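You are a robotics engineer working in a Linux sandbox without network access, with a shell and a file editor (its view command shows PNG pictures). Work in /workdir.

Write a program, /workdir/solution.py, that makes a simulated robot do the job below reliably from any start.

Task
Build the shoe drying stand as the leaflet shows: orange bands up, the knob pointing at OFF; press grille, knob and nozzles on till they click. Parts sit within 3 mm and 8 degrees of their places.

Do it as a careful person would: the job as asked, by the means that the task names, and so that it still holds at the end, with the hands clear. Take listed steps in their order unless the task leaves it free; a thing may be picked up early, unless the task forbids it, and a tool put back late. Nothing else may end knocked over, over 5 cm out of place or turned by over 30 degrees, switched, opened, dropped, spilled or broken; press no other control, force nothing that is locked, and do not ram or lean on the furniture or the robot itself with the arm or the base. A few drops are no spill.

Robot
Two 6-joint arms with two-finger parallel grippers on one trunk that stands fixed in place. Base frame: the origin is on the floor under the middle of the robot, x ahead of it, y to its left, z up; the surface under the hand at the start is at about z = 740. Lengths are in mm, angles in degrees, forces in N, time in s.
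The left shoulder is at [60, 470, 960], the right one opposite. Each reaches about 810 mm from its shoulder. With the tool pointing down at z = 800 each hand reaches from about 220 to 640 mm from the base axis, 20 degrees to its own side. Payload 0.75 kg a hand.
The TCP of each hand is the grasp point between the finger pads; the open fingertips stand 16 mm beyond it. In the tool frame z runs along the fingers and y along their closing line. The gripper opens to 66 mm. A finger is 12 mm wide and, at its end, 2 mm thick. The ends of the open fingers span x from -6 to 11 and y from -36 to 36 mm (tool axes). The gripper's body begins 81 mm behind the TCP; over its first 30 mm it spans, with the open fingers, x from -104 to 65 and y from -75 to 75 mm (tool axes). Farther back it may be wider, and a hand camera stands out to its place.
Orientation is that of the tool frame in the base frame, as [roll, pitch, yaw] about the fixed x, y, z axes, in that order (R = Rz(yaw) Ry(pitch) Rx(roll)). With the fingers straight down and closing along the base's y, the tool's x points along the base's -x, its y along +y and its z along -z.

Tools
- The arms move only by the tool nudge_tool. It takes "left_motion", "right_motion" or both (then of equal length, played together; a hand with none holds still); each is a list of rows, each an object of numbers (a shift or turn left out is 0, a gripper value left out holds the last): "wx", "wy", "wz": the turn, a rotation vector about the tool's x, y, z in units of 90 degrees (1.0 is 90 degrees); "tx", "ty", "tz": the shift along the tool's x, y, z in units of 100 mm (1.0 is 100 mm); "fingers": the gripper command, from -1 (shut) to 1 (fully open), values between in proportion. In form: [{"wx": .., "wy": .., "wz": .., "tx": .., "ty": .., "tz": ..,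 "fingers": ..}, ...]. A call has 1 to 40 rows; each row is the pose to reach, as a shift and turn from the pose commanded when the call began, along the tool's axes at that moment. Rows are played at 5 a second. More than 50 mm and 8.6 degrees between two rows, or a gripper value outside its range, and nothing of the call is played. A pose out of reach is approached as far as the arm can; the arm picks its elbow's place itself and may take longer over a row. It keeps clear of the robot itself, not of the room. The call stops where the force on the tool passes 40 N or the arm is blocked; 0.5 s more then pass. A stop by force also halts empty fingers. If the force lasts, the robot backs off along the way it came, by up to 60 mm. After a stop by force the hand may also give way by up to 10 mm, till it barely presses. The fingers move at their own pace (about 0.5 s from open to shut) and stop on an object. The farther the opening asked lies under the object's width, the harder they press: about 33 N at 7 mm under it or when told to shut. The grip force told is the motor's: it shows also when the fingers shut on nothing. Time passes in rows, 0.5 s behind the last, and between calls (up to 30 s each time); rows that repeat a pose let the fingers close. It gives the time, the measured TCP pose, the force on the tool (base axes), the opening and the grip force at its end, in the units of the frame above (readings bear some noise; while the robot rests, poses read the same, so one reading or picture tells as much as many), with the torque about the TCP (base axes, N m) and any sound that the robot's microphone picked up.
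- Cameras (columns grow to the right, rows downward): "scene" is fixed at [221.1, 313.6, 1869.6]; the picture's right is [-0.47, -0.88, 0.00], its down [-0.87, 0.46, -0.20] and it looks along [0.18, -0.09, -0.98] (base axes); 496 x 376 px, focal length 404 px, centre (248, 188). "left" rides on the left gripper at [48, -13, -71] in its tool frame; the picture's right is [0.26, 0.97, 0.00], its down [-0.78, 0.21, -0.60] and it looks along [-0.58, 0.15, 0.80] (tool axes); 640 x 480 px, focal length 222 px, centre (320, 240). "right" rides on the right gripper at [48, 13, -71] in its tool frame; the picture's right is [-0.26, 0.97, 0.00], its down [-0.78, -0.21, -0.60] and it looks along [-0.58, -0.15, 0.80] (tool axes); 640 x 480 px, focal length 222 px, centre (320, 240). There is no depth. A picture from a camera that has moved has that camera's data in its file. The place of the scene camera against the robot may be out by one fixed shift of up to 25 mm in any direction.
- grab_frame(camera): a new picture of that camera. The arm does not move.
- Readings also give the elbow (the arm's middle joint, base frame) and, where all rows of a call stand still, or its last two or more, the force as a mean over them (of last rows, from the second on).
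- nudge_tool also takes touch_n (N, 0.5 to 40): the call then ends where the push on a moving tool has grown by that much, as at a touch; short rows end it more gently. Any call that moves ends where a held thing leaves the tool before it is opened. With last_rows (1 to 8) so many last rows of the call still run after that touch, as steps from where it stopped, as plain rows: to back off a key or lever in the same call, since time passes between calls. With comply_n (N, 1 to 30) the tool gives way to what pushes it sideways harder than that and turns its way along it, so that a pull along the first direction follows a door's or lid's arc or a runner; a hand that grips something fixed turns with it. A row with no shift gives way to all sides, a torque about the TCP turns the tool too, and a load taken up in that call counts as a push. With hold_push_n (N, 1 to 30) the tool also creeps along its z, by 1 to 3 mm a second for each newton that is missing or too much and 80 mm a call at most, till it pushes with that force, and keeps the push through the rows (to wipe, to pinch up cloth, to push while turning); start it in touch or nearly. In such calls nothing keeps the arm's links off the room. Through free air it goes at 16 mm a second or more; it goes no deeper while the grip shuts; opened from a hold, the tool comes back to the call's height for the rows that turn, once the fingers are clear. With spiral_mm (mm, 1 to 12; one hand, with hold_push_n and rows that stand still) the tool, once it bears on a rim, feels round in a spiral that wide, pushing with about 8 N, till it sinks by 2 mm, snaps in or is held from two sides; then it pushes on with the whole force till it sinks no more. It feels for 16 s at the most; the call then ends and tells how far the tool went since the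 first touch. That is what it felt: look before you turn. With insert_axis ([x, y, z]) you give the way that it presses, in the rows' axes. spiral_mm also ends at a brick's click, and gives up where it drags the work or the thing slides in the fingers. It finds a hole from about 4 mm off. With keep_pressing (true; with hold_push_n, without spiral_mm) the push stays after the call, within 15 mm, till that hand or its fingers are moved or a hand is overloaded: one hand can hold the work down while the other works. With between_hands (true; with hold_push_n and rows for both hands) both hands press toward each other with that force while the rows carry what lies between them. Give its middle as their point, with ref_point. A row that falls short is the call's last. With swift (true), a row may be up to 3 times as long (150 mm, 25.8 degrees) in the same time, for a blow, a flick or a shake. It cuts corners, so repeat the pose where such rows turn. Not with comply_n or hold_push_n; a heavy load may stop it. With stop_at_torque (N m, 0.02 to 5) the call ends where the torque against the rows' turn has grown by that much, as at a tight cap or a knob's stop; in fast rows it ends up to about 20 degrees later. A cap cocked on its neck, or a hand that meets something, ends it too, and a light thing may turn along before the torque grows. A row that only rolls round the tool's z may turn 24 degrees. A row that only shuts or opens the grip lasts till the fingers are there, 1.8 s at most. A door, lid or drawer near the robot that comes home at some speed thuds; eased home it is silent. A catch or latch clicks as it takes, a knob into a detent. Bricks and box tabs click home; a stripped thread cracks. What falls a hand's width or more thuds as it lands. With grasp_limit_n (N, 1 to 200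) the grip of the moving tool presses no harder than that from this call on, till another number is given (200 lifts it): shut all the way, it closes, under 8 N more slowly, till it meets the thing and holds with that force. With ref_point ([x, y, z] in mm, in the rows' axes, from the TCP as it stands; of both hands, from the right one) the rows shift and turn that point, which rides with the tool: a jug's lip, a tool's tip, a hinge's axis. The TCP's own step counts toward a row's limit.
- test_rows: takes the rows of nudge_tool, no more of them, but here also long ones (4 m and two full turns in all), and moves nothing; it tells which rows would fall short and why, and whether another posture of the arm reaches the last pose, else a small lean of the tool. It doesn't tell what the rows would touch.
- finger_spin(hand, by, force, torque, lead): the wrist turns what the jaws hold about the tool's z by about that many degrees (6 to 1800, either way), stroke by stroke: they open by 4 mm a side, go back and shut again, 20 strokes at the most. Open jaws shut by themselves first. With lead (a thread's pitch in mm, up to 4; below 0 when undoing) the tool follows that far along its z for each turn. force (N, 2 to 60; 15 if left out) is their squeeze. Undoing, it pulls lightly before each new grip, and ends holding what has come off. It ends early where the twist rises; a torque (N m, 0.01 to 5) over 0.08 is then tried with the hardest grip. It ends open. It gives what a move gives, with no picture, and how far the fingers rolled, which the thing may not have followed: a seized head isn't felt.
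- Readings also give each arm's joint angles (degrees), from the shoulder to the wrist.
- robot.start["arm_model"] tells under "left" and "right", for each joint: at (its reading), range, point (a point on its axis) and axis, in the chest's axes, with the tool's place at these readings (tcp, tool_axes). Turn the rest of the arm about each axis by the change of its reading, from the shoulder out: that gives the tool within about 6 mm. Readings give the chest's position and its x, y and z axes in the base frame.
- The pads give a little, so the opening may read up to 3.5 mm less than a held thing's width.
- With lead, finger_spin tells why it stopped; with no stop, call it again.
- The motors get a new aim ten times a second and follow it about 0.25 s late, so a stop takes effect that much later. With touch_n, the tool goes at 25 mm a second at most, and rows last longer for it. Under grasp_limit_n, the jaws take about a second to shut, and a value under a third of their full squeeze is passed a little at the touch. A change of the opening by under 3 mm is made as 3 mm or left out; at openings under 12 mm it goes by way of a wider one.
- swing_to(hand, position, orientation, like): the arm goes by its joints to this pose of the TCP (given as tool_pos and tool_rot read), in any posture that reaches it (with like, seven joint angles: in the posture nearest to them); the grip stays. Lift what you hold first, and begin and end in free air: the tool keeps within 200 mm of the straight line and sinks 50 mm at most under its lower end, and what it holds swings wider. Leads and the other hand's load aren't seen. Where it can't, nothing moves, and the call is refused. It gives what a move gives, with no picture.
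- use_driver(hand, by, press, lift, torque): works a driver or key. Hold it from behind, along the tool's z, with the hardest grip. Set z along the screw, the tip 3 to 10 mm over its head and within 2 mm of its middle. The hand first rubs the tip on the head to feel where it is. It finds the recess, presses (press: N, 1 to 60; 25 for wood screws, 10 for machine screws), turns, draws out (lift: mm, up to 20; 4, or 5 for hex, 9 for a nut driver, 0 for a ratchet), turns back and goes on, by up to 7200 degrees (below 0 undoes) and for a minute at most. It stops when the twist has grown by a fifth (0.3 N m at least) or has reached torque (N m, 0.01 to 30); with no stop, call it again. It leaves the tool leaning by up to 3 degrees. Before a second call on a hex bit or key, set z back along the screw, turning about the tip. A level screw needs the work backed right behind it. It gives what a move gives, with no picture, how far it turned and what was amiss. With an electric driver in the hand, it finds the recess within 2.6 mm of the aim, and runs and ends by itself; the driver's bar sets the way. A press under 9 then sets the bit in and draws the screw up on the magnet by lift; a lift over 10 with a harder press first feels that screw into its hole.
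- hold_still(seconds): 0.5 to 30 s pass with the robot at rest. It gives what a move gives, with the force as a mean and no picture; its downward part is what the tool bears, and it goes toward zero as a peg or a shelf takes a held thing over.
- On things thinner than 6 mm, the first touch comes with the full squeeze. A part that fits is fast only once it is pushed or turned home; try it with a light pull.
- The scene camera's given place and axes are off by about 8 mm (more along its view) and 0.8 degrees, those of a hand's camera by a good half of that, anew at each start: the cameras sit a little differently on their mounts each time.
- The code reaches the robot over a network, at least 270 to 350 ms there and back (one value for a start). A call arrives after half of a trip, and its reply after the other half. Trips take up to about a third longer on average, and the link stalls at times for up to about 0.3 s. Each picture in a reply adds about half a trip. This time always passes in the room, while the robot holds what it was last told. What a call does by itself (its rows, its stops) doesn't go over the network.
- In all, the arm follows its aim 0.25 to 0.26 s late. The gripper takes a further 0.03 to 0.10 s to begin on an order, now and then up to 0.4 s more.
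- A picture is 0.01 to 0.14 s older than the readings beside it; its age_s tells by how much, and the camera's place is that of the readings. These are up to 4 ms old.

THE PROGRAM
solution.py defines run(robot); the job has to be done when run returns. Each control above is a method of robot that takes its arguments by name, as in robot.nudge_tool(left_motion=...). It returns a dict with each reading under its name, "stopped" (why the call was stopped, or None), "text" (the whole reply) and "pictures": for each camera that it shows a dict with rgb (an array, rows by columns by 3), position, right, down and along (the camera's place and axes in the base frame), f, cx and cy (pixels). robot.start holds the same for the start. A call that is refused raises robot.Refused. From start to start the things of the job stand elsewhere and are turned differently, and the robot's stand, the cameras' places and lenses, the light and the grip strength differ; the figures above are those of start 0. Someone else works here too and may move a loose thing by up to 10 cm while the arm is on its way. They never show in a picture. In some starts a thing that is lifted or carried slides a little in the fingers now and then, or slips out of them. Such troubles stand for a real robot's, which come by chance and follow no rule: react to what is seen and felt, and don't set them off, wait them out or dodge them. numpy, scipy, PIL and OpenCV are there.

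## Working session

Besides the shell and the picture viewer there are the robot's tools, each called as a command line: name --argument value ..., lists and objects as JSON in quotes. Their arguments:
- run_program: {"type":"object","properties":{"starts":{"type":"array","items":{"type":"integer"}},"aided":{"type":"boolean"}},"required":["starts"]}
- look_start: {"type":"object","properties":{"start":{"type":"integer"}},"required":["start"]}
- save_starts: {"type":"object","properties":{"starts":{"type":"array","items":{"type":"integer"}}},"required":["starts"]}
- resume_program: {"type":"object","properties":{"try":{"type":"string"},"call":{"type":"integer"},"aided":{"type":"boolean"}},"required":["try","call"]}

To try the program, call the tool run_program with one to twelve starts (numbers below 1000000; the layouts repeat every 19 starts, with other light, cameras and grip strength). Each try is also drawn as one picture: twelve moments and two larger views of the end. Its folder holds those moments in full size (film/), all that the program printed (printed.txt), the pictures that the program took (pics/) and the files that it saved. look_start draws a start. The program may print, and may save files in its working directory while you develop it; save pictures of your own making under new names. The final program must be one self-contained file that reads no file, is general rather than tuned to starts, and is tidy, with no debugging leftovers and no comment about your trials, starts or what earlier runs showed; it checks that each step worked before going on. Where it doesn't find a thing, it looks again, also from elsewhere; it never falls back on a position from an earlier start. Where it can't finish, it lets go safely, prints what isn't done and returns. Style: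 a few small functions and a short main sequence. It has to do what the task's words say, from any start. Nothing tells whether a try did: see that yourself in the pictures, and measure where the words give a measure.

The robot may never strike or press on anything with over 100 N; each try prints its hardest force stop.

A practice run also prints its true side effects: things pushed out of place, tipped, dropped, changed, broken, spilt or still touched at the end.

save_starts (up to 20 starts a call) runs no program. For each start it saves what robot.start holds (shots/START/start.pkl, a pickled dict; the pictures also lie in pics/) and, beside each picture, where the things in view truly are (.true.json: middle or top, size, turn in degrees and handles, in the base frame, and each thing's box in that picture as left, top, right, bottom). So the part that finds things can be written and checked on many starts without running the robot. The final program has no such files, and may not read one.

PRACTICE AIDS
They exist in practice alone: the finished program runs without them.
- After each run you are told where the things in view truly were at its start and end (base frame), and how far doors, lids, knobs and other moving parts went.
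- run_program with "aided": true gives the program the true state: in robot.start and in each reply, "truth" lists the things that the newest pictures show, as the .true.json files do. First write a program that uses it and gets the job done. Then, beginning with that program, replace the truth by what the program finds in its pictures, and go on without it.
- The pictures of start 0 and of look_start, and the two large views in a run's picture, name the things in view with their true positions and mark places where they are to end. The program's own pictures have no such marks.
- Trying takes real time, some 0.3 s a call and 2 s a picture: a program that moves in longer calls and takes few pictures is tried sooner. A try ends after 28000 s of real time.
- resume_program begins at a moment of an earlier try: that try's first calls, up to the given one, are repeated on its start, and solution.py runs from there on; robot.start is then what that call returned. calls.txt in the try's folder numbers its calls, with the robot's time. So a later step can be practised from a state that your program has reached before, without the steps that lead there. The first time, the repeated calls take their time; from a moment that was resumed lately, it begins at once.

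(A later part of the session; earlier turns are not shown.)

run_program --starts '[144,145,146,147,148,149,150,151,152,153,154,155]' --aided false

```text
start 144: the program ran to its end; ended at 1224 s after 494 calls; force stops 0; side effects: none; picture: runs/041_start144/film.png
truly, at the start (base frame, mm): drying stand base middle [511.0, 277.0, 778.0], turned -104.0 degrees; drip cup middle [294.0, 735.0, 747.0], turned 114.0 degrees; short air tube middle [446.0, -209.0, 782.0], turned -21.0 degrees; cedar insert middle [558.0, 687.0, 755.0], turned 24.0 degrees; drip cup middle [349.0, -33.0, 747.0], turned -17.0 degrees; short air tube middle [648.0, 636.0, 782.0], turned 78.0 degrees; cedar insert middle [394.0, 692.0, 755.0], turned -60.0 degrees; drip cup middle [433.0, 540.0, 747.0], turned -160.0 degrees; long air tube middle [273.0, 245.0, 805.0], turned 150.0 degrees; cedar insert middle [346.0, 263.0, 755.0], turned 23.0 degrees; drip cup middle [325.0, -171.0, 747.0], turned -161.0 degrees; long air tube middle [328.0, 599.0, 805.0], turned 63.0 degrees; cedar insert middle [333.0, 44.0, 755.0], turned -172.0 degrees; air filter middle [571.0, -49.0, 749.0], turned -57.0 degrees; air nozzle middle [582.0, 537.0, 761.0], turned -134.0 degrees; air nozzle middle [348.0, 472.0, 761.0], turned -170.0 degrees
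truly, at the end (base frame, mm): drying stand base middle [510.0, 277.0, 778.0], turned -104.0 degrees; drip cup middle [572.0, 397.0, 793.0], turned -171.0 degrees; short air tube middle [552.0, 312.0, 832.0], turned -143.0 degrees; drip cup middle [531.0, 226.0, 793.0], turned 50.0 degrees; short air tube middle [572.0, 398.0, 832.0], turned 129.0 degrees; drip cup middle [552.0, 312.0, 793.0], turned -154.0 degrees; long air tube middle [510.0, 141.0, 855.0], turned -154.0 degrees; drip cup middle [511.0, 141.0, 793.0], turned -29.0 degrees; long air tube middle [531.0, 227.0, 855.0], turned -90.0 degrees; air filter middle [493.0, 372.0, 795.0], turned 127.0 degrees; air nozzle middle [572.0, 397.0, 886.0], turned 71.0 degrees; air nozzle middle [552.0, 312.0, 885.0], turned 176.0 degrees; air nozzle middle [531.0, 227.0, 930.0], turned 96.0 degrees; air nozzle middle [510.0, 141.0, 930.0], turned -158.0 degrees; filter grille middle [492.0, 372.0, 798.0], turned -1.0 degrees; timer knob middle [451.0, 201.0, 796.0], turned -102.0 degrees
Trying again: the nozzle is held badly.
The stand is built.

start 145: the program ran to its end; ended at 1623 s after 635 calls; force stops 0; side effects: none; picture: runs/041_start145/film.png
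truly, at the start (base frame, mm): drying stand base middle [550.0, 125.0, 778.0], turned -84.0 degrees; drip cup middle [417.0, 361.0, 747.0], turned 145.0 degrees; short air tube middle [503.0, -308.0, 782.0], turned 29.0 degrees; cedar insert middle [409.0, 103.0, 755.0], turned 118.0 degrees; drip cup middle [421.0, -177.0, 747.0], turned -55.0 degrees; short air tube middle [572.0, 421.0, 782.0], turned -36.0 degrees; cedar insert middle [430.0, 245.0, 755.0], turned 87.0 degrees; drip cup middle [571.0, 495.0, 747.0], turned 19.0 degrees; long air tube middle [569.0, -152.0, 805.0], turned 178.0 degrees; cedar insert middle [615.0, -215.0, 755.0], turned 136.0 degrees; drip cup middle [414.0, -363.0, 747.0], turned -65.0 degrees; long air tube middle [568.0, 343.0, 805.0], turned -15.0 degrees; cedar insert middle [410.0, -16.0, 755.0], turned -93.0 degrees; air filter middle [585.0, -97.0, 749.0], turned -74.0 degrees; air nozzle middle [447.0, 480.0, 761.0], turned 28.0 degrees; air nozzle middle [745.0, 448.0, 761.0], turned -4.0 degrees
truly, at the end (base frame, mm): drying stand base middle [522.0, 130.0, 778.0], turned -76.0 degrees; drip cup middle [543.0, 181.0, 793.0], turned -1.0 degrees; short air tube middle [543.0, 181.0, 832.0], turned -145.0 degrees; drip cup middle [564.0, 96.0, 793.0], turned 142.0 degrees; short air tube middle [522.0, 266.0, 832.0], turned -52.0 degrees; drip cup middle [522.0, 266.0, 793.0], turned -16.0 degrees; long air tube middle [585.0, 10.0, 855.0], turned -113.0 degrees; cedar insert middle [584.0, 10.0, 919.0], turned -139.0 degrees; drip cup middle [585.0, 10.0, 793.0], turned 49.0 degrees; long air tube middle [564.0, 96.0, 855.0], turned 49.0 degrees; air filter middle [463.0, 205.0, 795.0], turned -70.0 degrees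; air nozzle middle [522.0, 266.0, 885.0], turned 101.0 degrees; air nozzle middle [543.0, 181.0, 886.0], turned 180.0 degrees; air nozzle middle [565.0, 96.0, 931.0], turned -156.0 degrees; air nozzle middle [586.0, 10.0, 931.0], turned 149.0 degrees; filter grille middle [462.0, 206.0, 798.0], turned 50.0 degrees
Trying again: the cedar insert is not where it was.
Trying again: the nozzle was missed by the fingers.
The stand is built.

start 146: the program ran to its end; ended at 1287 s after 517 calls; force stops 0; side effects: none; picture: runs/041_start146/film.png
truly, at the start (base frame, mm): drying stand base middle [560.0, 129.0, 778.0], turned -71.0 degrees; drip cup middle [331.0, 541.0, 747.0], turned -104.0 degrees; short air tube middle [577.0, -349.0, 782.0], turned -116.0 degrees; cedar insert middle [723.0, 437.0, 755.0], turned 102.0 degrees; drip cup middle [592.0, -166.0, 747.0], turned 48.0 degrees; short air tube middle [377.0, 377.0, 782.0], turned 58.0 degrees; cedar insert middle [439.0, 548.0, 755.0], turned -160.0 degrees; drip cup middle [515.0, 602.0, 747.0], turned 94.0 degrees; long air tube middle [331.0, 135.0, 805.0], turned -25.0 degrees; cedar insert middle [387.0, -143.0, 755.0], turned -64.0 degrees; drip cup middle [401.0, -215.0, 747.0], turned -5.0 degrees; long air tube middle [538.0, 459.0, 805.0], turned -124.0 degrees; cedar insert middle [318.0, -249.0, 755.0], turned 118.0 degrees; air filter middle [307.0, -23.0, 749.0], turned 40.0 degrees; air nozzle middle [572.0, 379.0, 761.0], turned 113.0 degrees; air nozzle middle [484.0, 387.0, 761.0], turned 177.0 degrees
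truly, at the end (base frame, mm): drying stand base middle [560.0, 129.0, 778.0], turned -71.0 degrees; drip cup middle [547.0, 265.0, 793.0], turned -117.0 degrees; short air tube middle [576.0, 180.0, 832.0], turned 163.0 degrees; drip cup middle [634.0, 14.0, 793.0], turned -23.0 degrees; short air tube middle [548.0, 264.0, 832.0], turned -140.0 degrees; drip cup middle [576.0, 181.0, 793.0], turned 156.0 degrees; long air tube middle [633.0, 14.0, 855.0], turned 102.0 degrees; drip cup middle [604.0, 97.0, 793.0], turned -19.0 degrees; long air tube middle [604.0, 97.0, 855.0], turned -65.0 degrees; air nozzle middle [576.0, 180.0, 886.0], turned -160.0 degrees; air nozzle middle [548.0, 264.0, 885.0], turned 101.0 degrees; air nozzle middle [634.0, 15.0, 931.0], turned -120.0 degrees; air nozzle middle [605.0, 98.0, 931.0], turned -158.0 degrees; filter grille middle [494.0, 199.0, 798.0], turned -138.0 degrees; timer knob middle [551.0, 32.0, 796.0], turned -69.0 degrees; folded teal t-shirt middle [470.0, 900.0, 771.0], turned -89.0 degrees
The stand is built.

start 147: the program ran to its end; ended at 1172 s after 488 calls; force stops 0; side effects: none; picture: runs/041_start147/film.png
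truly, at the start (base frame, mm): drying stand base middle [561.0, 132.0, 778.0], turned 65.0 degrees; drip cup middle [468.0, 402.0, 747.0], turned 176.0 degrees; short air tube middle [303.0, 21.0, 782.0], turned -75.0 degrees; cedar insert middle [433.0, 569.0, 755.0], turned 108.0 degrees; drip cup middle [550.0, -111.0, 747.0], turned -7.0 degrees; short air tube middle [450.0, 512.0, 782.0], turned 178.0 degrees; cedar insert middle [575.0, 413.0, 755.0], turned -138.0 degrees; drip cup middle [318.0, 443.0, 747.0], turned 140.0 degrees; long air tube middle [343.0, -59.0, 805.0], turned -62.0 degrees; cedar insert middle [318.0, 115.0, 755.0], turned -64.0 degrees; drip cup middle [393.0, -184.0, 747.0], turned 48.0 degrees; long air tube middle [375.0, 521.0, 805.0], turned -5.0 degrees; cedar insert middle [335.0, 239.0, 755.0], turned 174.0 degrees; air filter middle [272.0, 233.0, 749.0], turned 176.0 degrees; air nozzle middle [623.0, 487.0, 761.0], turned -81.0 degrees; air nozzle middle [520.0, 489.0, 761.0], turned -152.0 degrees
truly, at the end (base frame, mm): drying stand base middle [560.0, 133.0, 778.0], turned 65.0 degrees; drip cup middle [587.0, 266.0, 793.0], turned -44.0 degrees; short air tube middle [475.0, 27.0, 832.0], turned -128.0 degrees; drip cup middle [511.0, 107.0, 793.0], turned -38.0 degrees; short air tube middle [511.0, 106.0, 832.0], turned 21.0 degrees; drip cup middle [550.0, 186.0, 793.0], turned 33.0 degrees; long air tube middle [549.0, 186.0, 855.0], turned -86.0 degrees; drip cup middle [474.0, 26.0, 793.0], turned -87.0 degrees; long air tube middle [587.0, 266.0, 855.0], turned 7.0 degrees; air filter middle [558.0, 36.0, 795.0], turned 66.0 degrees; air nozzle middle [587.0, 265.0, 931.0], turned 83.0 degrees; air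 nozzle middle [549.0, 186.0, 930.0], turned -137.0 degrees; air nozzle middle [512.0, 107.0, 886.0], turned 158.0 degrees; air nozzle middle [476.0, 27.0, 886.0], turned -165.0 degrees; filter grille middle [559.0, 36.0, 798.0], turned -153.0 degrees; timer knob middle [633.0, 195.0, 796.0], turned 66.0 degrees
The stand is built.

start 148: the program ran to its end; ended at 1258 s after 517 calls; force stops 0; side effects: none; picture: runs/041_start148/film.png
truly, at the start (base frame, mm): drying stand base middle [529.0, 210.0, 778.0], turned -94.0 degrees; drip cup middle [439.0, 693.0, 747.0], turned -113.0 degrees; short air tube middle [602.0, -144.0, 782.0], turned -128.0 degrees; cedar insert middle [517.0, 533.0, 755.0], turned -84.0 degrees; drip cup middle [515.0, -206.0, 747.0], turned 46.0 degrees; short air tube middle [314.0, 371.0, 782.0], turned 150.0 degrees; cedar insert middle [442.0, 545.0, 755.0], turned 61.0 degrees; drip cup middle [373.0, 509.0, 747.0], turned 156.0 degrees; long air tube middle [490.0, -63.0, 805.0], turned 150.0 degrees; cedar insert middle [354.0, -241.0, 755.0], turned 7.0 degrees; drip cup middle [410.0, -15.0, 747.0], turned 15.0 degrees; long air tube middle [403.0, 376.0, 805.0], turned -163.0 degrees; cedar insert middle [317.0, 46.0, 755.0], turned -64.0 degrees; air filter middle [489.0, 471.0, 749.0], turned 156.0 degrees; air nozzle middle [746.0, 608.0, 761.0], turned -19.0 degrees; air nozzle middle [339.0, 676.0, 761.0], turned -62.0 degrees
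truly, at the end (base frame, mm): drying stand base middle [529.0, 210.0, 778.0], turned -94.0 degrees; drip cup middle [570.0, 340.0, 793.0], turned -110.0 degrees; short air tube middle [564.0, 251.0, 832.0], turned -141.0 degrees; drip cup middle [552.0, 76.0, 793.0], turned 23.0 degrees; short air tube middle [571.0, 340.0, 832.0], turned -71.0 degrees; drip cup middle [564.0, 252.0, 793.0], turned 164.0 degrees; long air tube middle [551.0, 76.0, 855.0], turned -171.0 degrees; cedar insert middle [550.0, 76.0, 919.0], turned 71.0 degrees; drip cup middle [558.0, 164.0, 793.0], turned 50.0 degrees; long air tube middle [558.0, 164.0, 855.0], turned -138.0 degrees; air filter middle [497.0, 301.0, 795.0], turned 154.0 degrees; air nozzle middle [564.0, 252.0, 886.0], turned -179.0 degrees; air nozzle middle [571.0, 340.0, 885.0], turned 83.0 degrees; air nozzle middle [552.0, 76.0, 930.0], turned -152.0 degrees; air nozzle middle [558.0, 164.0, 930.0], turned -140.0 degrees; filter grille middle [496.0, 301.0, 798.0], turned -156.0 degrees
The stand is built.

start 149: the program ran to its end; ended at 1131 s after 462 calls; force stops 0; side effects: none; picture: runs/041_start149/film.png
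truly, at the start (base frame, mm): drying stand base middle [520.0, 114.0, 778.0], turned -92.0 degrees; drip cup middle [671.0, 372.0, 747.0], turned 154.0 degrees; short air tube middle [403.0, -138.0, 782.0], turned -37.0 degrees; cedar insert middle [382.0, 535.0, 755.0], turned -167.0 degrees; drip cup middle [377.0, -261.0, 747.0], turned -86.0 degrees; short air tube middle [628.0, 451.0, 782.0], turned 65.0 degrees; cedar insert middle [522.0, 331.0, 755.0], turned -14.0 degrees; drip cup middle [378.0, 303.0, 747.0], turned 26.0 degrees; long air tube middle [486.0, -149.0, 805.0], turned -120.0 degrees; cedar insert middle [333.0, 75.0, 755.0], turned 24.0 degrees; drip cup middle [401.0, -342.0, 747.0], turned 9.0 degrees; long air tube middle [459.0, 499.0, 805.0], turned 174.0 degrees; cedar insert middle [548.0, -120.0, 755.0], turned 158.0 degrees; air filter middle [386.0, 18.0, 749.0], turned -17.0 degrees; air nozzle middle [526.0, 501.0, 761.0], turned 126.0 degrees; air nozzle middle [686.0, 191.0, 761.0], turned -170.0 degrees
truly, at the end (base frame, mm): drying stand base middle [519.0, 114.0, 778.0], turned -92.0 degrees; drip cup middle [556.0, 245.0, 793.0], turned 27.0 degrees; short air tube middle [553.0, 157.0, 832.0], turned 30.0 degrees; drip cup middle [550.0, 70.0, 793.0], turned 61.0 degrees; short air tube middle [556.0, 245.0, 832.0], turned -46.0 degrees; drip cup middle [553.0, 158.0, 793.0], turned 104.0 degrees; long air tube middle [546.0, -19.0, 855.0], turned -153.0 degrees; cedar insert middle [549.0, 69.0, 919.0], turned 67.0 degrees; drip cup middle [546.0, -19.0, 793.0], turned 77.0 degrees; long air tube middle [550.0, 69.0, 855.0], turned -170.0 degrees; air nozzle middle [556.0, 245.0, 886.0], turned -141.0 degrees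; air nozzle middle [553.0, 157.0, 885.0], turned -178.0 degrees; air nozzle middle [546.0, -19.0, 930.0], turned -94.0 degrees; air nozzle middle [550.0, 69.0, 931.0], turned -163.0 degrees; filter grille middle [483.0, 204.0, 798.0], turned -133.0 degrees; timer knob middle [476.0, 28.0, 796.0], turned -91.0 degrees
The stand is built.

start 150: the program ran to its end; ended at 1064 s after 428 calls; force stops 0; side effects: none; picture: runs/041_start150/film.png
truly, at the start (base frame, mm): drying stand base middle [513.0, 175.0, 778.0], turned -90.0 degrees; drip cup middle [287.0, 560.0, 747.0], turned 154.0 degrees; short air tube middle [651.0, 75.0, 782.0], turned -30.0 degrees; cedar insert middle [490.0, 459.0, 755.0], turned 112.0 degrees; drip cup middle [300.0, -88.0, 747.0], turned 45.0 degrees; short air tube middle [654.0, 531.0, 782.0], turned -141.0 degrees; cedar insert middle [298.0, 342.0, 755.0], turned -133.0 degrees; drip cup middle [409.0, 450.0, 747.0], turned 175.0 degrees; long air tube middle [603.0, -228.0, 805.0], turned -166.0 degrees; cedar insert middle [353.0, 219.0, 755.0], turned -51.0 degrees; drip cup middle [338.0, -196.0, 747.0], turned 127.0 degrees; long air tube middle [386.0, 347.0, 805.0], turned 89.0 degrees; cedar insert middle [390.0, 3.0, 755.0], turned -3.0 degrees; air filter middle [374.0, 157.0, 749.0], turned -78.0 degrees; air nozzle middle [387.0, 582.0, 761.0], turned 38.0 degrees; air nozzle middle [547.0, 544.0, 761.0], turned 159.0 degrees
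truly, at the end (base frame, mm): drying stand base middle [513.0, 175.0, 778.0], turned -90.0 degrees; drip cup middle [545.0, 307.0, 793.0], turned -158.0 degrees; short air tube middle [545.0, 219.0, 832.0], turned 42.0 degrees; drip cup middle [545.0, 131.0, 793.0], turned 76.0 degrees; short air tube middle [545.0, 307.0, 832.0], turned 146.0 degrees; drip cup middle [545.0, 219.0, 793.0], turned 30.0 degrees; long air tube middle [545.0, 43.0, 855.0], turned 165.0 degrees; drip cup middle [545.0, 43.0, 793.0], turned -123.0 degrees; long air tube middle [545.0, 131.0, 855.0], turned 8.0 degrees; cedar insert middle [545.0, 42.0, 919.0], turned -19.0 degrees; air nozzle middle [545.0, 307.0, 885.0], turned 89.0 degrees; air nozzle middle [545.0, 219.0, 886.0], turned -162.0 degrees; air nozzle middle [545.0, 43.0, 930.0], turned -112.0 degrees; air nozzle middle [545.0, 131.0, 930.0], turned -167.0 degrees; filter grille middle [473.0, 263.0, 798.0], turned -93.0 degrees; timer knob middle [473.0, 87.0, 796.0], turned -90.0 degrees
The stand is built.

start 151: the program ran to its end; ended at 1132 s after 442 calls; force stops 0; side effects: none; picture: runs/041_start151/film.png
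truly, at the start (base frame, mm): drying stand base middle [547.0, 79.0, 778.0], turned -92.0 degrees; drip cup middle [325.0, 571.0, 747.0], turned -37.0 degrees; short air tube middle [653.0, -149.0, 782.0], turned -5.0 degrees; cedar insert middle [301.0, 336.0, 755.0], turned -78.0 degrees; drip cup middle [391.0, 190.0, 747.0], turned 132.0 degrees; short air tube middle [559.0, 510.0, 782.0], turned -20.0 degrees; cedar insert middle [482.0, 280.0, 755.0], turned 179.0 degrees; drip cup middle [367.0, 413.0, 747.0], turned -36.0 degrees; long air tube middle [337.0, -137.0, 805.0], turned -43.0 degrees; cedar insert middle [569.0, -126.0, 755.0], turned 83.0 degrees; drip cup middle [431.0, -241.0, 747.0], turned 3.0 degrees; long air tube middle [635.0, 408.0, 805.0], turned 128.0 degrees; cedar insert middle [337.0, -323.0, 755.0], turned 115.0 degrees; air filter middle [308.0, 24.0, 749.0], turned 3.0 degrees; air nozzle middle [535.0, 651.0, 761.0], turned -25.0 degrees; air nozzle middle [545.0, 337.0, 761.0], turned -95.0 degrees
truly, at the end (base frame, mm): drying stand base middle [547.0, 79.0, 778.0], turned -92.0 degrees; drip cup middle [584.0, 210.0, 793.0], turned 171.0 degrees; short air tube middle [580.0, 122.0, 832.0], turned -71.0 degrees; drip cup middle [577.0, 33.0, 793.0], turned 82.0 degrees; short air tube middle [584.0, 210.0, 832.0], turned 27.0 degrees; drip cup middle [581.0, 122.0, 793.0], turned -151.0 degrees; long air tube middle [574.0, -54.0, 855.0], turned -4.0 degrees; cedar insert middle [576.0, 35.0, 919.0], turned 170.0 degrees; drip cup middle [573.0, -55.0, 793.0], turned 154.0 degrees; long air tube middle [577.0, 34.0, 855.0], turned 155.0 degrees; air filter middle [510.0, 169.0, 795.0], turned 149.0 degrees;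 air nozzle middle [584.0, 210.0, 886.0], turned 91.0 degrees; air nozzle middle [580.0, 122.0, 885.0], turned -160.0 degrees; air nozzle middle [578.0, 34.0, 931.0], turned -163.0 degrees; air nozzle middle [575.0, -54.0, 931.0], turned 167.0 degrees; filter grille middle [510.0, 168.0, 798.0], turned 56.0 degrees
The stand is built.

start 152: the program ran to its end; ended at 1180 s after 478 calls; force stops 0; side effects: none; picture: runs/041_start152/film.png
truly, at the start (base frame, mm): drying stand base middle [464.0, 271.0, 778.0], turned -91.0 degrees; drip cup middle [362.0, 513.0, 747.0], turned -163.0 degrees; short air tube middle [328.0, 55.0, 782.0], turned -122.0 degrees; cedar insert middle [317.0, 586.0, 755.0], turned -146.0 degrees; drip cup middle [264.0, -45.0, 747.0], turned 151.0 degrees; short air tube middle [461.0, 715.0, 782.0], turned -129.0 degrees; cedar insert middle [577.0, 652.0, 755.0], turned -171.0 degrees; drip cup middle [266.0, 684.0, 747.0], turned -121.0 degrees; long air tube middle [427.0, -91.0, 805.0], turned 32.0 degrees; cedar insert middle [331.0, 346.0, 755.0], turned 2.0 degrees; drip cup middle [274.0, -132.0, 747.0], turned 106.0 degrees; long air tube middle [297.0, 418.0, 805.0], turned -107.0 degrees; cedar insert middle [608.0, -75.0, 755.0], turned 172.0 degrees; air filter middle [600.0, 80.0, 749.0], turned -178.0 degrees; air nozzle middle [342.0, 739.0, 761.0], turned 91.0 degrees; air nozzle middle [481.0, 612.0, 761.0], turned 152.0 degrees
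truly, at the end (base frame, mm): drying stand base middle [464.0, 271.0, 778.0], turned -91.0 degrees; drip cup middle [497.0, 314.0, 793.0], turned 0.0 degrees; short air tube middle [496.0, 314.0, 832.0], turned -4.0 degrees; drip cup middle [495.0, 226.0, 793.0], turned -80.0 degrees; short air tube middle [499.0, 403.0, 832.0], turned 39.0 degrees; drip cup middle [499.0, 402.0, 793.0], turned 96.0 degrees; long air tube middle [494.0, 138.0, 855.0], turned 125.0 degrees; drip cup middle [494.0, 138.0, 793.0], turned -127.0 degrees; long air tube middle [495.0, 226.0, 855.0], turned 35.0 degrees; cedar insert middle [494.0, 137.0, 919.0], turned 36.0 degrees; air filter middle [427.0, 359.0, 795.0], turned 143.0 degrees; air nozzle middle [499.0, 402.0, 885.0], turned 88.0 degrees; air nozzle middle [497.0, 314.0, 886.0], turned -162.0 degrees; air nozzle middle [495.0, 226.0, 930.0], turned 70.0 degrees; air nozzle middle [494.0, 139.0, 931.0], turned -99.0 degrees; filter grille middle [426.0, 359.0, 798.0], turned -55.0 degrees
Trying again: the drip cup is not where it was.
The stand is built.

start 153: the program ran to its end; ended at 1160 s after 464 calls; force stops 0; side effects: none; picture: runs/041_start153/film.png
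truly, at the start (base frame, mm): drying stand base middle [525.0, 140.0, 778.0], turned -89.0 degrees; drip cup middle [334.0, 626.0, 747.0], turned -149.0 degrees; short air tube middle [674.0, 64.0, 782.0], turned 48.0 degrees; cedar insert middle [406.0, 352.0, 755.0], turned 61.0 degrees; drip cup middle [559.0, -155.0, 747.0], turned -91.0 degrees; short air tube middle [550.0, 355.0, 782.0], turned 125.0 degrees; cedar insert middle [407.0, 106.0, 755.0], turned -161.0 degrees; drip cup middle [327.0, 236.0, 747.0], turned -109.0 degrees; long air tube middle [294.0, -112.0, 805.0], turned 98.0 degrees; cedar insert middle [336.0, 3.0, 755.0], turned -63.0 degrees; drip cup middle [327.0, -185.0, 747.0], turned 28.0 degrees; long air tube middle [552.0, 443.0, 805.0], turned -166.0 degrees; cedar insert middle [497.0, -237.0, 755.0], turned 123.0 degrees; air filter middle [300.0, 79.0, 749.0], turned 102.0 degrees; air nozzle middle [468.0, 421.0, 761.0], turned -148.0 degrees; air nozzle middle [536.0, 516.0, 761.0], turned -131.0 degrees
truly, at the end (base frame, mm): drying stand base middle [525.0, 140.0, 778.0], turned -89.0 degrees; drip cup middle [553.0, 273.0, 793.0], turned 165.0 degrees; short air tube middle [555.0, 184.0, 832.0], turned 136.0 degrees; drip cup middle [557.0, 97.0, 793.0], turned -68.0 degrees; short air tube middle [553.0, 273.0, 832.0], turned 17.0 degrees; drip cup middle [555.0, 185.0, 793.0], turned -58.0 degrees; long air tube middle [559.0, 8.0, 855.0], turned -175.0 degrees; drip cup middle [559.0, 8.0, 793.0], turned -58.0 degrees; long air tube middle [558.0, 97.0, 855.0], turned -114.0 degrees; air filter middle [483.0, 227.0, 795.0], turned 84.0 degrees; air nozzle middle [556.0, 184.0, 886.0], turned -159.0 degrees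; air nozzle middle [553.0, 273.0, 886.0], turned 80.0 degrees; air nozzle middle [560.0, 9.0, 930.0], turned -160.0 degrees; air nozzle middle [558.0, 97.0, 931.0], turned -151.0 degrees; filter grille middle [483.0, 227.0, 798.0], turned 159.0 degrees; timer knob middle [487.0, 51.0, 796.0], turned -89.0 degrees
The stand is built.

start 154: the program ran to its end; ended at 1356 s after 540 calls; force stops 0; side effects: none; picture: runs/041_start154/film.png
truly, at the start (base frame, mm): drying stand base middle [498.0, 207.0, 778.0], turned -95.0 degrees; drip cup middle [290.0, 429.0, 747.0], turned -145.0 degrees; short air tube middle [330.0, 226.0, 782.0], turned -132.0 degrees; cedar insert middle [599.0, 629.0, 755.0], turned 20.0 degrees; drip cup middle [474.0, -53.0, 747.0], turned 113.0 degrees; short air tube middle [666.0, 331.0, 782.0], turned -36.0 degrees; cedar insert middle [511.0, 504.0, 755.0], turned -153.0 degrees; drip cup middle [310.0, 554.0, 747.0], turned -164.0 degrees; long air tube middle [313.0, 26.0, 805.0], turned 5.0 degrees; cedar insert middle [560.0, -205.0, 755.0], turned 152.0 degrees; drip cup middle [356.0, -38.0, 747.0], turned 172.0 degrees; long air tube middle [443.0, 746.0, 805.0], turned -84.0 degrees; cedar insert middle [348.0, -245.0, 755.0], turned 79.0 degrees; air filter middle [470.0, 440.0, 749.0], turned 111.0 degrees; air nozzle middle [377.0, 471.0, 761.0], turned -87.0 degrees; air nozzle middle [317.0, 652.0, 761.0], turned -66.0 degrees
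truly, at the end (base frame, mm): drying stand base middle [498.0, 207.0, 778.0], turned -95.0 degrees; drip cup middle [534.0, 248.0, 793.0], turned -50.0 degrees; short air tube middle [534.0, 248.0, 832.0], turned 111.0 degrees; drip cup middle [517.0, 73.0, 793.0], turned 78.0 degrees; short air tube middle [542.0, 336.0, 832.0], turned 72.0 degrees; drip cup middle [542.0, 336.0, 793.0], turned -41.0 degrees; long air tube middle [518.0, 72.0, 855.0], turned 103.0 degrees; drip cup middle [526.0, 161.0, 793.0], turned -173.0 degrees; long air tube middle [526.0, 160.0, 855.0], turned -38.0 degrees; cedar insert middle [518.0, 71.0, 919.0], turned 84.0 degrees; air filter middle [467.0, 298.0, 795.0], turned 77.0 degrees; air nozzle middle [535.0, 248.0, 886.0], turned -163.0 degrees; air nozzle middle [542.0, 335.0, 886.0], turned 108.0 degrees; air nozzle middle [526.0, 160.0, 930.0], turned -170.0 degrees; air nozzle middle [518.0, 73.0, 931.0], turned -98.0 degrees; filter grille middle [467.0, 298.0, 798.0], turned -47.0 degrees
Trying again: the drip cup is not where it was.
The stand is built.

start 155: the program ran to its end; ended at 1073 s after 451 calls; force stops 0; side effects: none; picture: runs/041_start155/film.png
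truly, at the start (base frame, mm): drying stand base middle [563.0, 275.0, 778.0], turned -90.0 degrees; drip cup middle [327.0, 554.0, 747.0], turned 0.0 degrees; short air tube middle [704.0, 162.0, 782.0], turned 125.0 degrees; cedar insert middle [698.0, 477.0, 755.0], turned 73.0 degrees; drip cup middle [555.0, -112.0, 747.0], turned -119.0 degrees; short air tube middle [681.0, 286.0, 782.0], turned -42.0 degrees; cedar insert middle [400.0, 521.0, 755.0], turned -106.0 degrees; drip cup middle [479.0, 540.0, 747.0], turned -140.0 degrees; long air tube middle [497.0, -6.0, 805.0], turned -10.0 degrees; cedar insert middle [392.0, -198.0, 755.0], turned -120.0 degrees; drip cup middle [376.0, -23.0, 747.0], turned 178.0 degrees; long air tube middle [566.0, 543.0, 805.0], turned 11.0 degrees; cedar insert middle [350.0, 143.0, 755.0], turned -136.0 degrees; air filter middle [444.0, 107.0, 749.0], turned -73.0 degrees; air nozzle middle [368.0, 724.0, 761.0], turned 27.0 degrees; air nozzle middle [546.0, 731.0, 761.0], turned 98.0 degrees
truly, at the end (base frame, mm): drying stand base middle [563.0, 275.0, 778.0], turned -90.0 degrees; drip cup middle [594.0, 407.0, 793.0], turned 81.0 degrees; short air tube middle [595.0, 319.0, 832.0], turned 180.0 degrees; drip cup middle [595.0, 143.0, 793.0], turned 169.0 degrees; short air tube middle [595.0, 407.0, 832.0], turned -114.0 degrees; drip cup middle [595.0, 320.0, 793.0], turned 14.0 degrees; long air tube middle [595.0, 143.0, 855.0], turned 8.0 degrees; drip cup middle [595.0, 231.0, 793.0], turned -122.0 degrees; long air tube middle [595.0, 231.0, 855.0], turned -108.0 degrees; air nozzle middle [595.0, 319.0, 886.0], turned -163.0 degrees; air nozzle middle [595.0, 407.0, 885.0], turned 101.0 degrees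; air nozzle middle [595.0, 231.0, 931.0], turned -153.0 degrees; air nozzle middle [595.0, 143.0, 930.0], turned -134.0 degrees; filter grille middle [523.0, 363.0, 798.0], turned -139.0 degrees; timer knob middle [523.0, 187.0, 796.0], turned -90.0 degrees
The stand is built.
```

```bash
cd /workdir && ls -t *.py | head -20 && ls runs/041_start144 && ls runs/041_start144/film && ls runs/041_start144/pics | tail -8
```

```text
build.py
t99.py
t98.py
final_v2.py
solution.py
t97.py
t96.py
ed.py
t95.py
t92.py
t93.py
t94.py
t91.py
t90.py
final_v1.py
t86.py
t85.py
ed14.py
t84.py
t83.py
calls.txt
film
film.png
pics
printed.txt
solution.py
00_0s.png
01_49s.png
02_76s.png
03_125s.png
04_213s.png
05_271s.png
06_391s.png
07_490s.png
08_679s.png
09_936s.png
10_1046s.png
11_1224s.png
528_left.json
528_left.png
532_left.json
532_left.png
534_left.json
534_left.png
545_left.json
545_left.png
```

```bash
cd /workdir && ls -t dev v knobs | head -60; for f in km.py km2.py; do echo "== $f"; cat $f; done
```

```text
dev:
e12.py
e11.py
e10.py
e9.py
head.py
e8.py
e7.py
e6.py
full.py
e5.py
e4.py
e3.py
e2.py
e1.py

knobs:
034_start99.pkl
034_start98.pkl
033_start97.pkl
034_start86.pkl
033_start96.pkl
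034_start111.pkl
033_start95.pkl
034_start107.pkl
033_start94.pkl
033_start93.pkl
034_start106.pkl
033_start92.pkl
034_start105.pkl
033_start91.pkl
034_start104.pkl
033_start90.pkl
034_start103.pkl
033_start89.pkl
034_start102.pkl
033_start87.pkl
034_start101.pkl
033_start86.pkl
034_start100.pkl
033_start85.pkl

v:
a.png
b.png
m4.png
m3.png
m2.png
m1.png
m0.png
leaf0.png
s18_left.png
s18_right.png
s18_scene.png
s17_left.png
s17_right.png
s17_scene.png
s16_left.png
s16_right.png
s16_scene.png
== km.py
from ba2 import *
from kin import *
np.set_printoptions(linewidth=200,suppress=True,precision=2)
def grav(q,h):
    R,p,P,A=fk(q,h,True)
    coms=[(1,0.8,(P[1]+P[2])/2+(P[2]-P[1])*.2),(2,.8,P[2]+(P[4]-P[2])*.5),(4,.9,P[4]+(p-P[4])*.45),(5,.1,p+R@[-80,0,-105])]
    t=np.zeros(6)
    for j0,m,c in coms:
        for j in range(j0+1): t[j]+=A[j]@np.cross(c-P[j],[0,0,-9.8*m])/1000
    return t
for run in ('004_start0','004_start15'):
    d=pickle.load(open(f'runs/{run}/log.pkl','rb')); B=pickle.load(open(f'runs/{run}/ba.pkl','rb')); L=d['log']
    for h in('left','right'):
        I=[i for i,l in enumerate(L) if l['hand']==h and B['frac'][i]>.7 and B['n'][i]>150]
        Q={i:joints(L[i]['r'],h) for i in I}; Gt={i:grav(Q[i],h) for i in I}
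        def model(x,i):
            q=Q[i]; R0,p0=fk(q,h); Rc,c=cam(L[i]['pic']); Rc=orth(Rc)
            dq=np.radians(x[:6]+x[12:18]*Gt[i])
            R1,p1=fk(q+dq,h); return R1@rv(np.radians(x[9:12]))@R0.T@Rc,p1+R1@R0.T@(c-p0)+R1@x[6:9]
        def err(x):
            o=[]
            for i in I:
                R,c=model(x,i); o.append(np.r_[np.degrees(Rot.from_matrix(B['poses'][i][0]@R.T).as_rotvec()),B['poses'][i][1]-c])
            return np.array(o)
        for nm,pri in (('off',np.r_[[5]*6,[5]*3,[.6]*3,[1e-4]*6]),('off+grav',np.r_[[5]*6,[5]*3,[.6]*3,[3]*6])):
            s=least_squares(lambda x:np.r_[(err(x)/[.2,.2,.2,1,1,1]).ravel(),x/pri],np.zeros(18),loss='soft_l1')
            E=err(s.x); print(run,h,len(I),nm,s.x,'\n    rms',E.std(0),'mean',E.mean(0))
        # residual in joint space
        JJ=[]
        for i,e in zip(I,E):
            R,p,P,A=fk(Q[i],h,True); c=B['poses'][i][1]
            J=np.r_[A.T,np.cross(A,c-P).T*np.pi/180]; JJ.append(np.linalg.solve(J,e))
        print('    joint residual rms',np.array(JJ).std(0))
        if run=='004_start0' and h=='left':
            for k,i in enumerate(I[:22]): print(i,JJ[k],np.sign(Q[i]-joints(L[i-1]['r'],h)).astype(int),Gt[i])
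== km2.py
from ba2 import *
from kin import *
np.set_printoptions(linewidth=220,suppress=True,precision=2)
exec(open('km.py').read().split('for run in')[0])
def fk2(q,h,rot,tr):
    R=np.eye(3); p=np.array([60,470 if h=='left' else -470,960.])
    for i in range(6):
        p=p+R@tr[i]; R=R@rv(rot[i])@rv(AX[i]*(q[i]+(-np.pi/2 if i==2 else 0))); p=p+R@LINK[i]
    return R@TOOL,p
for run in ('004_start0','004_start15'):
    d=pickle.load(open(f'runs/{run}/log.pkl','rb')); B=pickle.load(open(f'runs/{run}/ba.pkl','rb')); L=d['log']
    for h in('left','right'):
        I=[i for i,l in enumerate(L) if l['hand']==h and B['frac'][i]>.7 and B['n'][i]>150]
        Q={i:joints(L[i]['r'],h) for i in I}; Gt={i:grav(Q[i],h) for i in I}; Sg={i:np.sign(Q[i]-joints(L[i-1]['r'],h)) for i in I}
        F0={i:fk(Q[i],h) for i in I}; C={i:cam(L[i]['pic']) for i in I}; C={i:(orth(a),b) for i,(a,b) in C.items()}
        def model(x,i):
            q=Q[i]; R0,p0=F0[i]; Rc,c=C[i]
            dq=np.radians(x[:6]+x[12:18]*Gt[i]+x[18:24]*Sg[i]+x[60:66]*np.sin(q)+x[66:72]*np.cos(q))
            R1,p1=fk2(q+dq,h,np.radians(x[24:42].reshape(6,3)),x[42:60].reshape(6,3)); return R1@rv(np.radians(x[9:12]))@R0.T@Rc,p1+R1@R0.T@(c-p0)+R1@x[6:9]
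        def err(x):
            o=[]
            for i in I:
                R,c=model(x,i); o.append(np.r_[np.degrees(Rot.from_matrix(B['poses'][i][0]@R.T).as_rotvec()),B['poses'][i][1]-c])
            return np.array(o)
        print(run,h)
        W=np.array([.1,.1,.1,.5,.5,.5]); PRI=np.r_[[5]*6,[5]*3,[.6]*3,[1]*6,[.5]*6,[.5]*18,[2]*18,[1]*12]
        x0=np.zeros(72); x0[:12]=least_squares(lambda y:np.r_[(err(np.r_[y,np.zeros(60)])/W).ravel(),y/PRI[:12]],np.zeros(12)).x
        E0=(err(x0)/W).ravel(); J=np.array([((err(x0+e*.01)/W).ravel()-E0)/.01 for e in np.eye(72)]).T
        for nm,ex in (('none',np.r_[0:0]),('backlash',np.r_[18:24]),('mount',np.r_[24,25,42:45]),('axes',np.r_[24:60]),('ecc',np.r_[60:72]),('all',np.r_[12:72])):
            idx=np.r_[0:12,ex]; w=np.ones(len(E0))
            for _ in range(10):
                A=J[:,idx]; dx=-np.linalg.solve(A.T@(A*w[:,None])+np.diag(PRI[idx]**-2.),A.T@(w*E0)+x0[idx]/PRI[idx]**2); r=E0+A@dx; w=1/np.sqrt(1+r*r)
            E=r.reshape(-1,6)*W; print('  ',nm,'rms',np.sqrt((E**2).mean(0)),(x0[idx]+dx)[12:] if nm not in('axes','all') else '')
```

```bash
cd /workdir; for f in t96.py t97.py t98.py t99.py; do echo "== $f"; cat $f; done; ls shots | tr '\n' ' '
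```

```text
== t96.py
from lib import *
from PIL import Image
def run_pics(run,k):
    start=pickle.load(open(f'/workdir/shots/{k}/start.pkl','rb')); M={s:ArmModel(start,s) for s in('left','right')}
    fs=[f for f in sorted(glob.glob(f'/workdir/runs/{run}_start{k}/pics/*.png'),key=lambda f:int(os.path.basename(f).split('_')[0])) if '/000_' not in f]
    def view(f,gap=66):
        j=json.load(open(f[:-4]+'.json')); j['rgb']=np.array(Image.open(f).convert('RGB')); return View(j,M[f[:-4].split('_')[-1]],gap)
    return M,fs,view
if __name__=='__main__':
  for k in sys.argv[2:]:
    M,fs,view=run_pics(sys.argv[1],k); V=[view(f) for f in fs[:22]]; stand=calibrate(V); del V
    t=Table.__new__(Table); t.stand=stand; seat=SEATS[2]; out=[]
    for f in fs[22:]:
        v=view(f,43); knob=Thing(KNOB,t.seat_pose(seat)); top=carry(knob.pose,np.array([0,0,18.]))
        if math.dist(v.eye,top)>260 or not v.shows(top[None])[0] or angle(v.eye-top,UP)>62: continue
        knob.put(knob.pose,(1,1,5,2,2,1)); s=fit_closely([v],knob,(4,3,2),[stand])
        if s>0.45 and pale_stripe(v,knob,0)>2.5: out.append((int(os.path.basename(f).split('_')[0]),-t.way_to_off(knob,seat)))
    print(k,'median %.1f'%np.median([o[1] for o in out]) if out else None,' '.join('%d:%.1f'%o for o in out),flush=True)
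== t97.py
from lib import *
start,calls=load_rec('038_start126')
M=ArmModel(start,'right'); print(M.ranges)
cmd=None
for n,(nm,kw,r) in enumerate(calls,1):
    if nm=='swing_to' and kw['hand']=='right': cmd=pose(kw['position'],Rotation.from_euler('xyz',kw['orientation'],degrees=True).as_rotvec(degrees=True))
    if nm=='nudge_tool' and 'right_motion' in kw:
        w=kw['right_motion'][-1]; cmd=cmd@pose([100*w.get(k,0) for k in('tx','ty','tz')],[90*w.get(k,0) for k in('wx','wy','wz')])
        if 526<=n<=535 or 586<=n<=591: print(n,'cmd',solve_joints(M.shoulder,cmd),'is',solve_joints(M.shoulder,tool_reading(r,'right')),r['right_tool_pos'][2])
== t98.py
from t96 import *
out=[]
for k in sys.argv[2:]:
    M,fs,view=run_pics(sys.argv[1],k); V=[view(f) for f in fs[:22]]; stand=calibrate(V); del V
    t=Table.__new__(Table); t.stand=stand; seat=SEATS[2]; ks=[]; best={}
    for f in fs[22:]:
        v=view(f,43); n=int(os.path.basename(f).split('_')[0]); knob=Thing(KNOB,t.seat_pose(seat)); top=carry(knob.pose,np.array([0,0,18.]))
        for i in (0,11,12,13,14):
            s=SEATS[i]; p=Thing(s.kind,t.seat_pose(s)); tp=carry(p.pose,2*s.kind.middle)
            if 75<math.dist(v.eye,tp)<230 and v.shows(tp[None])[0]:
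                p.put(p.pose,(2,2,2,2,2,2)); sc=fit_closely([v],p,(4,3,2),[stand])
                if sc>0.45: best[i]=(n,sc,t.off_seat(p,s))
        if math.dist(v.eye,top)>260 or not v.shows(top[None])[0] or angle(v.eye-top,UP)>62: continue
        knob.put(knob.pose,(1,1,5,2,2,1)); s=fit_closely([v],knob,(4,3,2),[stand])
        if s>0.45 and pale_stripe(v,knob,0)>2.5: ks.append((n,-t.way_to_off(knob,seat)))
    print(k,'knob %.1f (n=%d, last pic %d: %.1f)'%(np.median([o[1] for o in ks]),len(ks),*ks[-1]),'| last seen home:',' '.join('%s@%d up%.1f'%(SEATS[i].kind.name[:3],b[0],b[2][1]) for i,b in sorted(best.items())),flush=True)
== t99.py
from t96 import *
M,fs,view=run_pics('039',143); V=[view(f) for f in fs[:22]]; stand=calibrate(V); del V
t=Table.__new__(Table); t.stand=stand; ims=[]
for i in (11,12,13,14):
    s=SEATS[i]; p=Thing(s.kind,t.seat_pose(s)); tp=carry(p.pose,2*s.kind.middle); row=[]
    for f in fs[22:]:
        n=int(os.path.basename(f).split('_')[0])
        if n<380: continue
        v=view(f,43)
        if 75<math.dist(v.eye,tp)<300 and v.shows(tp[None])[0] and sample(v.colours['orange'],v.project(tp[None])[0])[0]>100:
            im=zoom(v,tp-10*UP,55,[],px=260); cv2.putText(im,f'seat{i} {n}',(5,20),0,0.6,(255,255,0),2); row.append(im)
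    row=row[:1]+row[-3:] if len(row)>4 else row
    ims.append(np.hstack(row+[np.zeros((260,260,3),np.uint8)]*(4-len(row))))
Image.fromarray(np.vstack(ims)).save('/tmp/k.png')
0 1 10 108 109 11 110 112 113 114 115 116 117 118 119 12 120 13 132 133 134 135 136 137 138 139 14 140 141 142 143 15 16 17 18 2 21 24 25 27 3 4 5 6 7 8 9 
```

save_starts --starts '[144,145,146,147,148,149,150,151,152,153,154,155]'

```text
shots/144: start.pkl, pics/000_scene.true.json, pics/000_right.true.json, pics/000_left.true.json
shots/145: start.pkl, pics/000_scene.true.json, pics/000_right.true.json, pics/000_left.true.json
shots/146: start.pkl, pics/000_scene.true.json, pics/000_right.true.json, pics/000_left.true.json
shots/147: start.pkl, pics/000_scene.true.json, pics/000_right.true.json, pics/000_left.true.json
shots/148: start.pkl, pics/000_scene.true.json, pics/000_right.true.json, pics/000_left.true.json
shots/149: start.pkl, pics/000_scene.true.json, pics/000_right.true.json, pics/000_left.true.json
shots/150: start.pkl, pics/000_scene.true.json, pics/000_right.true.json, pics/000_left.true.json
shots/151: start.pkl, pics/000_scene.true.json, pics/000_right.true.json, pics/000_left.true.json
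shots/152: start.pkl, pics/000_scene.true.json, pics/000_right.true.json, pics/000_left.true.json
shots/153: start.pkl, pics/000_scene.true.json, pics/000_right.true.json, pics/000_left.true.json
shots/154: start.pkl, pics/000_scene.true.json, pics/000_right.true.json, pics/000_left.true.json
shots/155: start.pkl, pics/000_scene.true.json, pics/000_right.true.json, pics/000_left.true.json
```

```bash
cd /workdir && nproc && (printf "%s\n" 144 145 146 147 148 149 150 151 152 153 154 155 | OMP_NUM_THREADS=1 OPENBLAS_NUM_THREADS=1 timeout 560 xargs -P 4 -I{} python t98.py 041 {} 2>&1 | tail -40)
```

```text
2
144 knob 1.5 (n=3, last pic 377: 1.3) | last seen home: fil@104 up-0.7 ced@355 up0.2 ced@375 up0.3 ced@393 up0.8 ced@411 up0.3
147 knob 1.2 (n=15, last pic 340: 0.1) | last seen home: fil@91 up0.4 ced@368 up-0.3 ced@453 up1.1 ced@495 up-0.4 ced@425 up1.2
146 knob 1.5 (n=5, last pic 524: 1.1) | last seen home: fil@86 up0.1 ced@423 up0.1 ced@443 up0.1 ced@508 up-0.0 ced@521 up-0.5
numpy/_core/fromnumeric.py:3860: RuntimeWarning: Mean of empty slice.
  return _methods._mean(a, axis=axis, dtype=dtype,
numpy/_core/_methods.py:144: RuntimeWarning: invalid value encountered in scalar divide
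  ret = ret.dtype.type(ret / rcount)
Traceback (most recent call last):
  File "/workdir/t98.py", line 16, in <module>
    print(k,'knob %.1f (n=%d, last pic %d: %.1f)'%(np.median([o[1] for o in ks]),len(ks),*ks[-1]),'| last seen home:',' '.join('%s@%d up%.1f'%(SEATS[i].kind.name[:3],b[0],b[2][1]) for i,b in sorted(best.items())),flush=True)
                                                                                          ~~^^^^
IndexError: list index out of range
150 knob -0.1 (n=5, last pic 436: 0.8) | last seen home: fil@85 up0.3 ced@328 up0.6 ced@328 up0.2 ced@347 up0.9 ced@365 up0.7
149 knob 1.3 (n=4, last pic 192: 1.6) | last seen home: fil@100 up0.0 ced@344 up0.1 ced@381 up-0.3 ced@447 up-0.4 ced@401 up0.6
148 knob 0.1 (n=8, last pic 526: 1.8) | last seen home: fil@85 up0.2 ced@364 up-0.1 ced@407 up0.3 ced@407 up0.3 ced@440 up1.2
151 knob -0.2 (n=5, last pic 456: 0.7) | last seen home: fil@86 up-0.4 ced@327 up0.6 ced@383 up-0.1 ced@383 up0.2 ced@403 up0.5
153 knob -1.8 (n=3, last pic 229: -1.8) | last seen home: fil@86 up0.1 ced@369 up-1.3 ced@396 up-0.1 ced@396 up0.7 ced@415 up-0.4
152 knob 0.8 (n=10, last pic 378: 1.1) | last seen home: fil@89 up0.6 ced@361 up-0.1 ced@396 up-0.1 ced@479 up-0.2 ced@513 up-0.7
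155 knob 0.2 (n=5, last pic 479: -1.0) | last seen home: fil@85 up0.7 ced@341 up-0.2 ced@341 up0.9 ced@438 up-0.7 ced@392 up0.6
154 knob -0.0 (n=17, last pic 555: -1.0) | last seen home: fil@85 up0.5 ced@404 up0.8 ced@454 up-0.1 ced@487 up0.6 ced@487 up1.4
```

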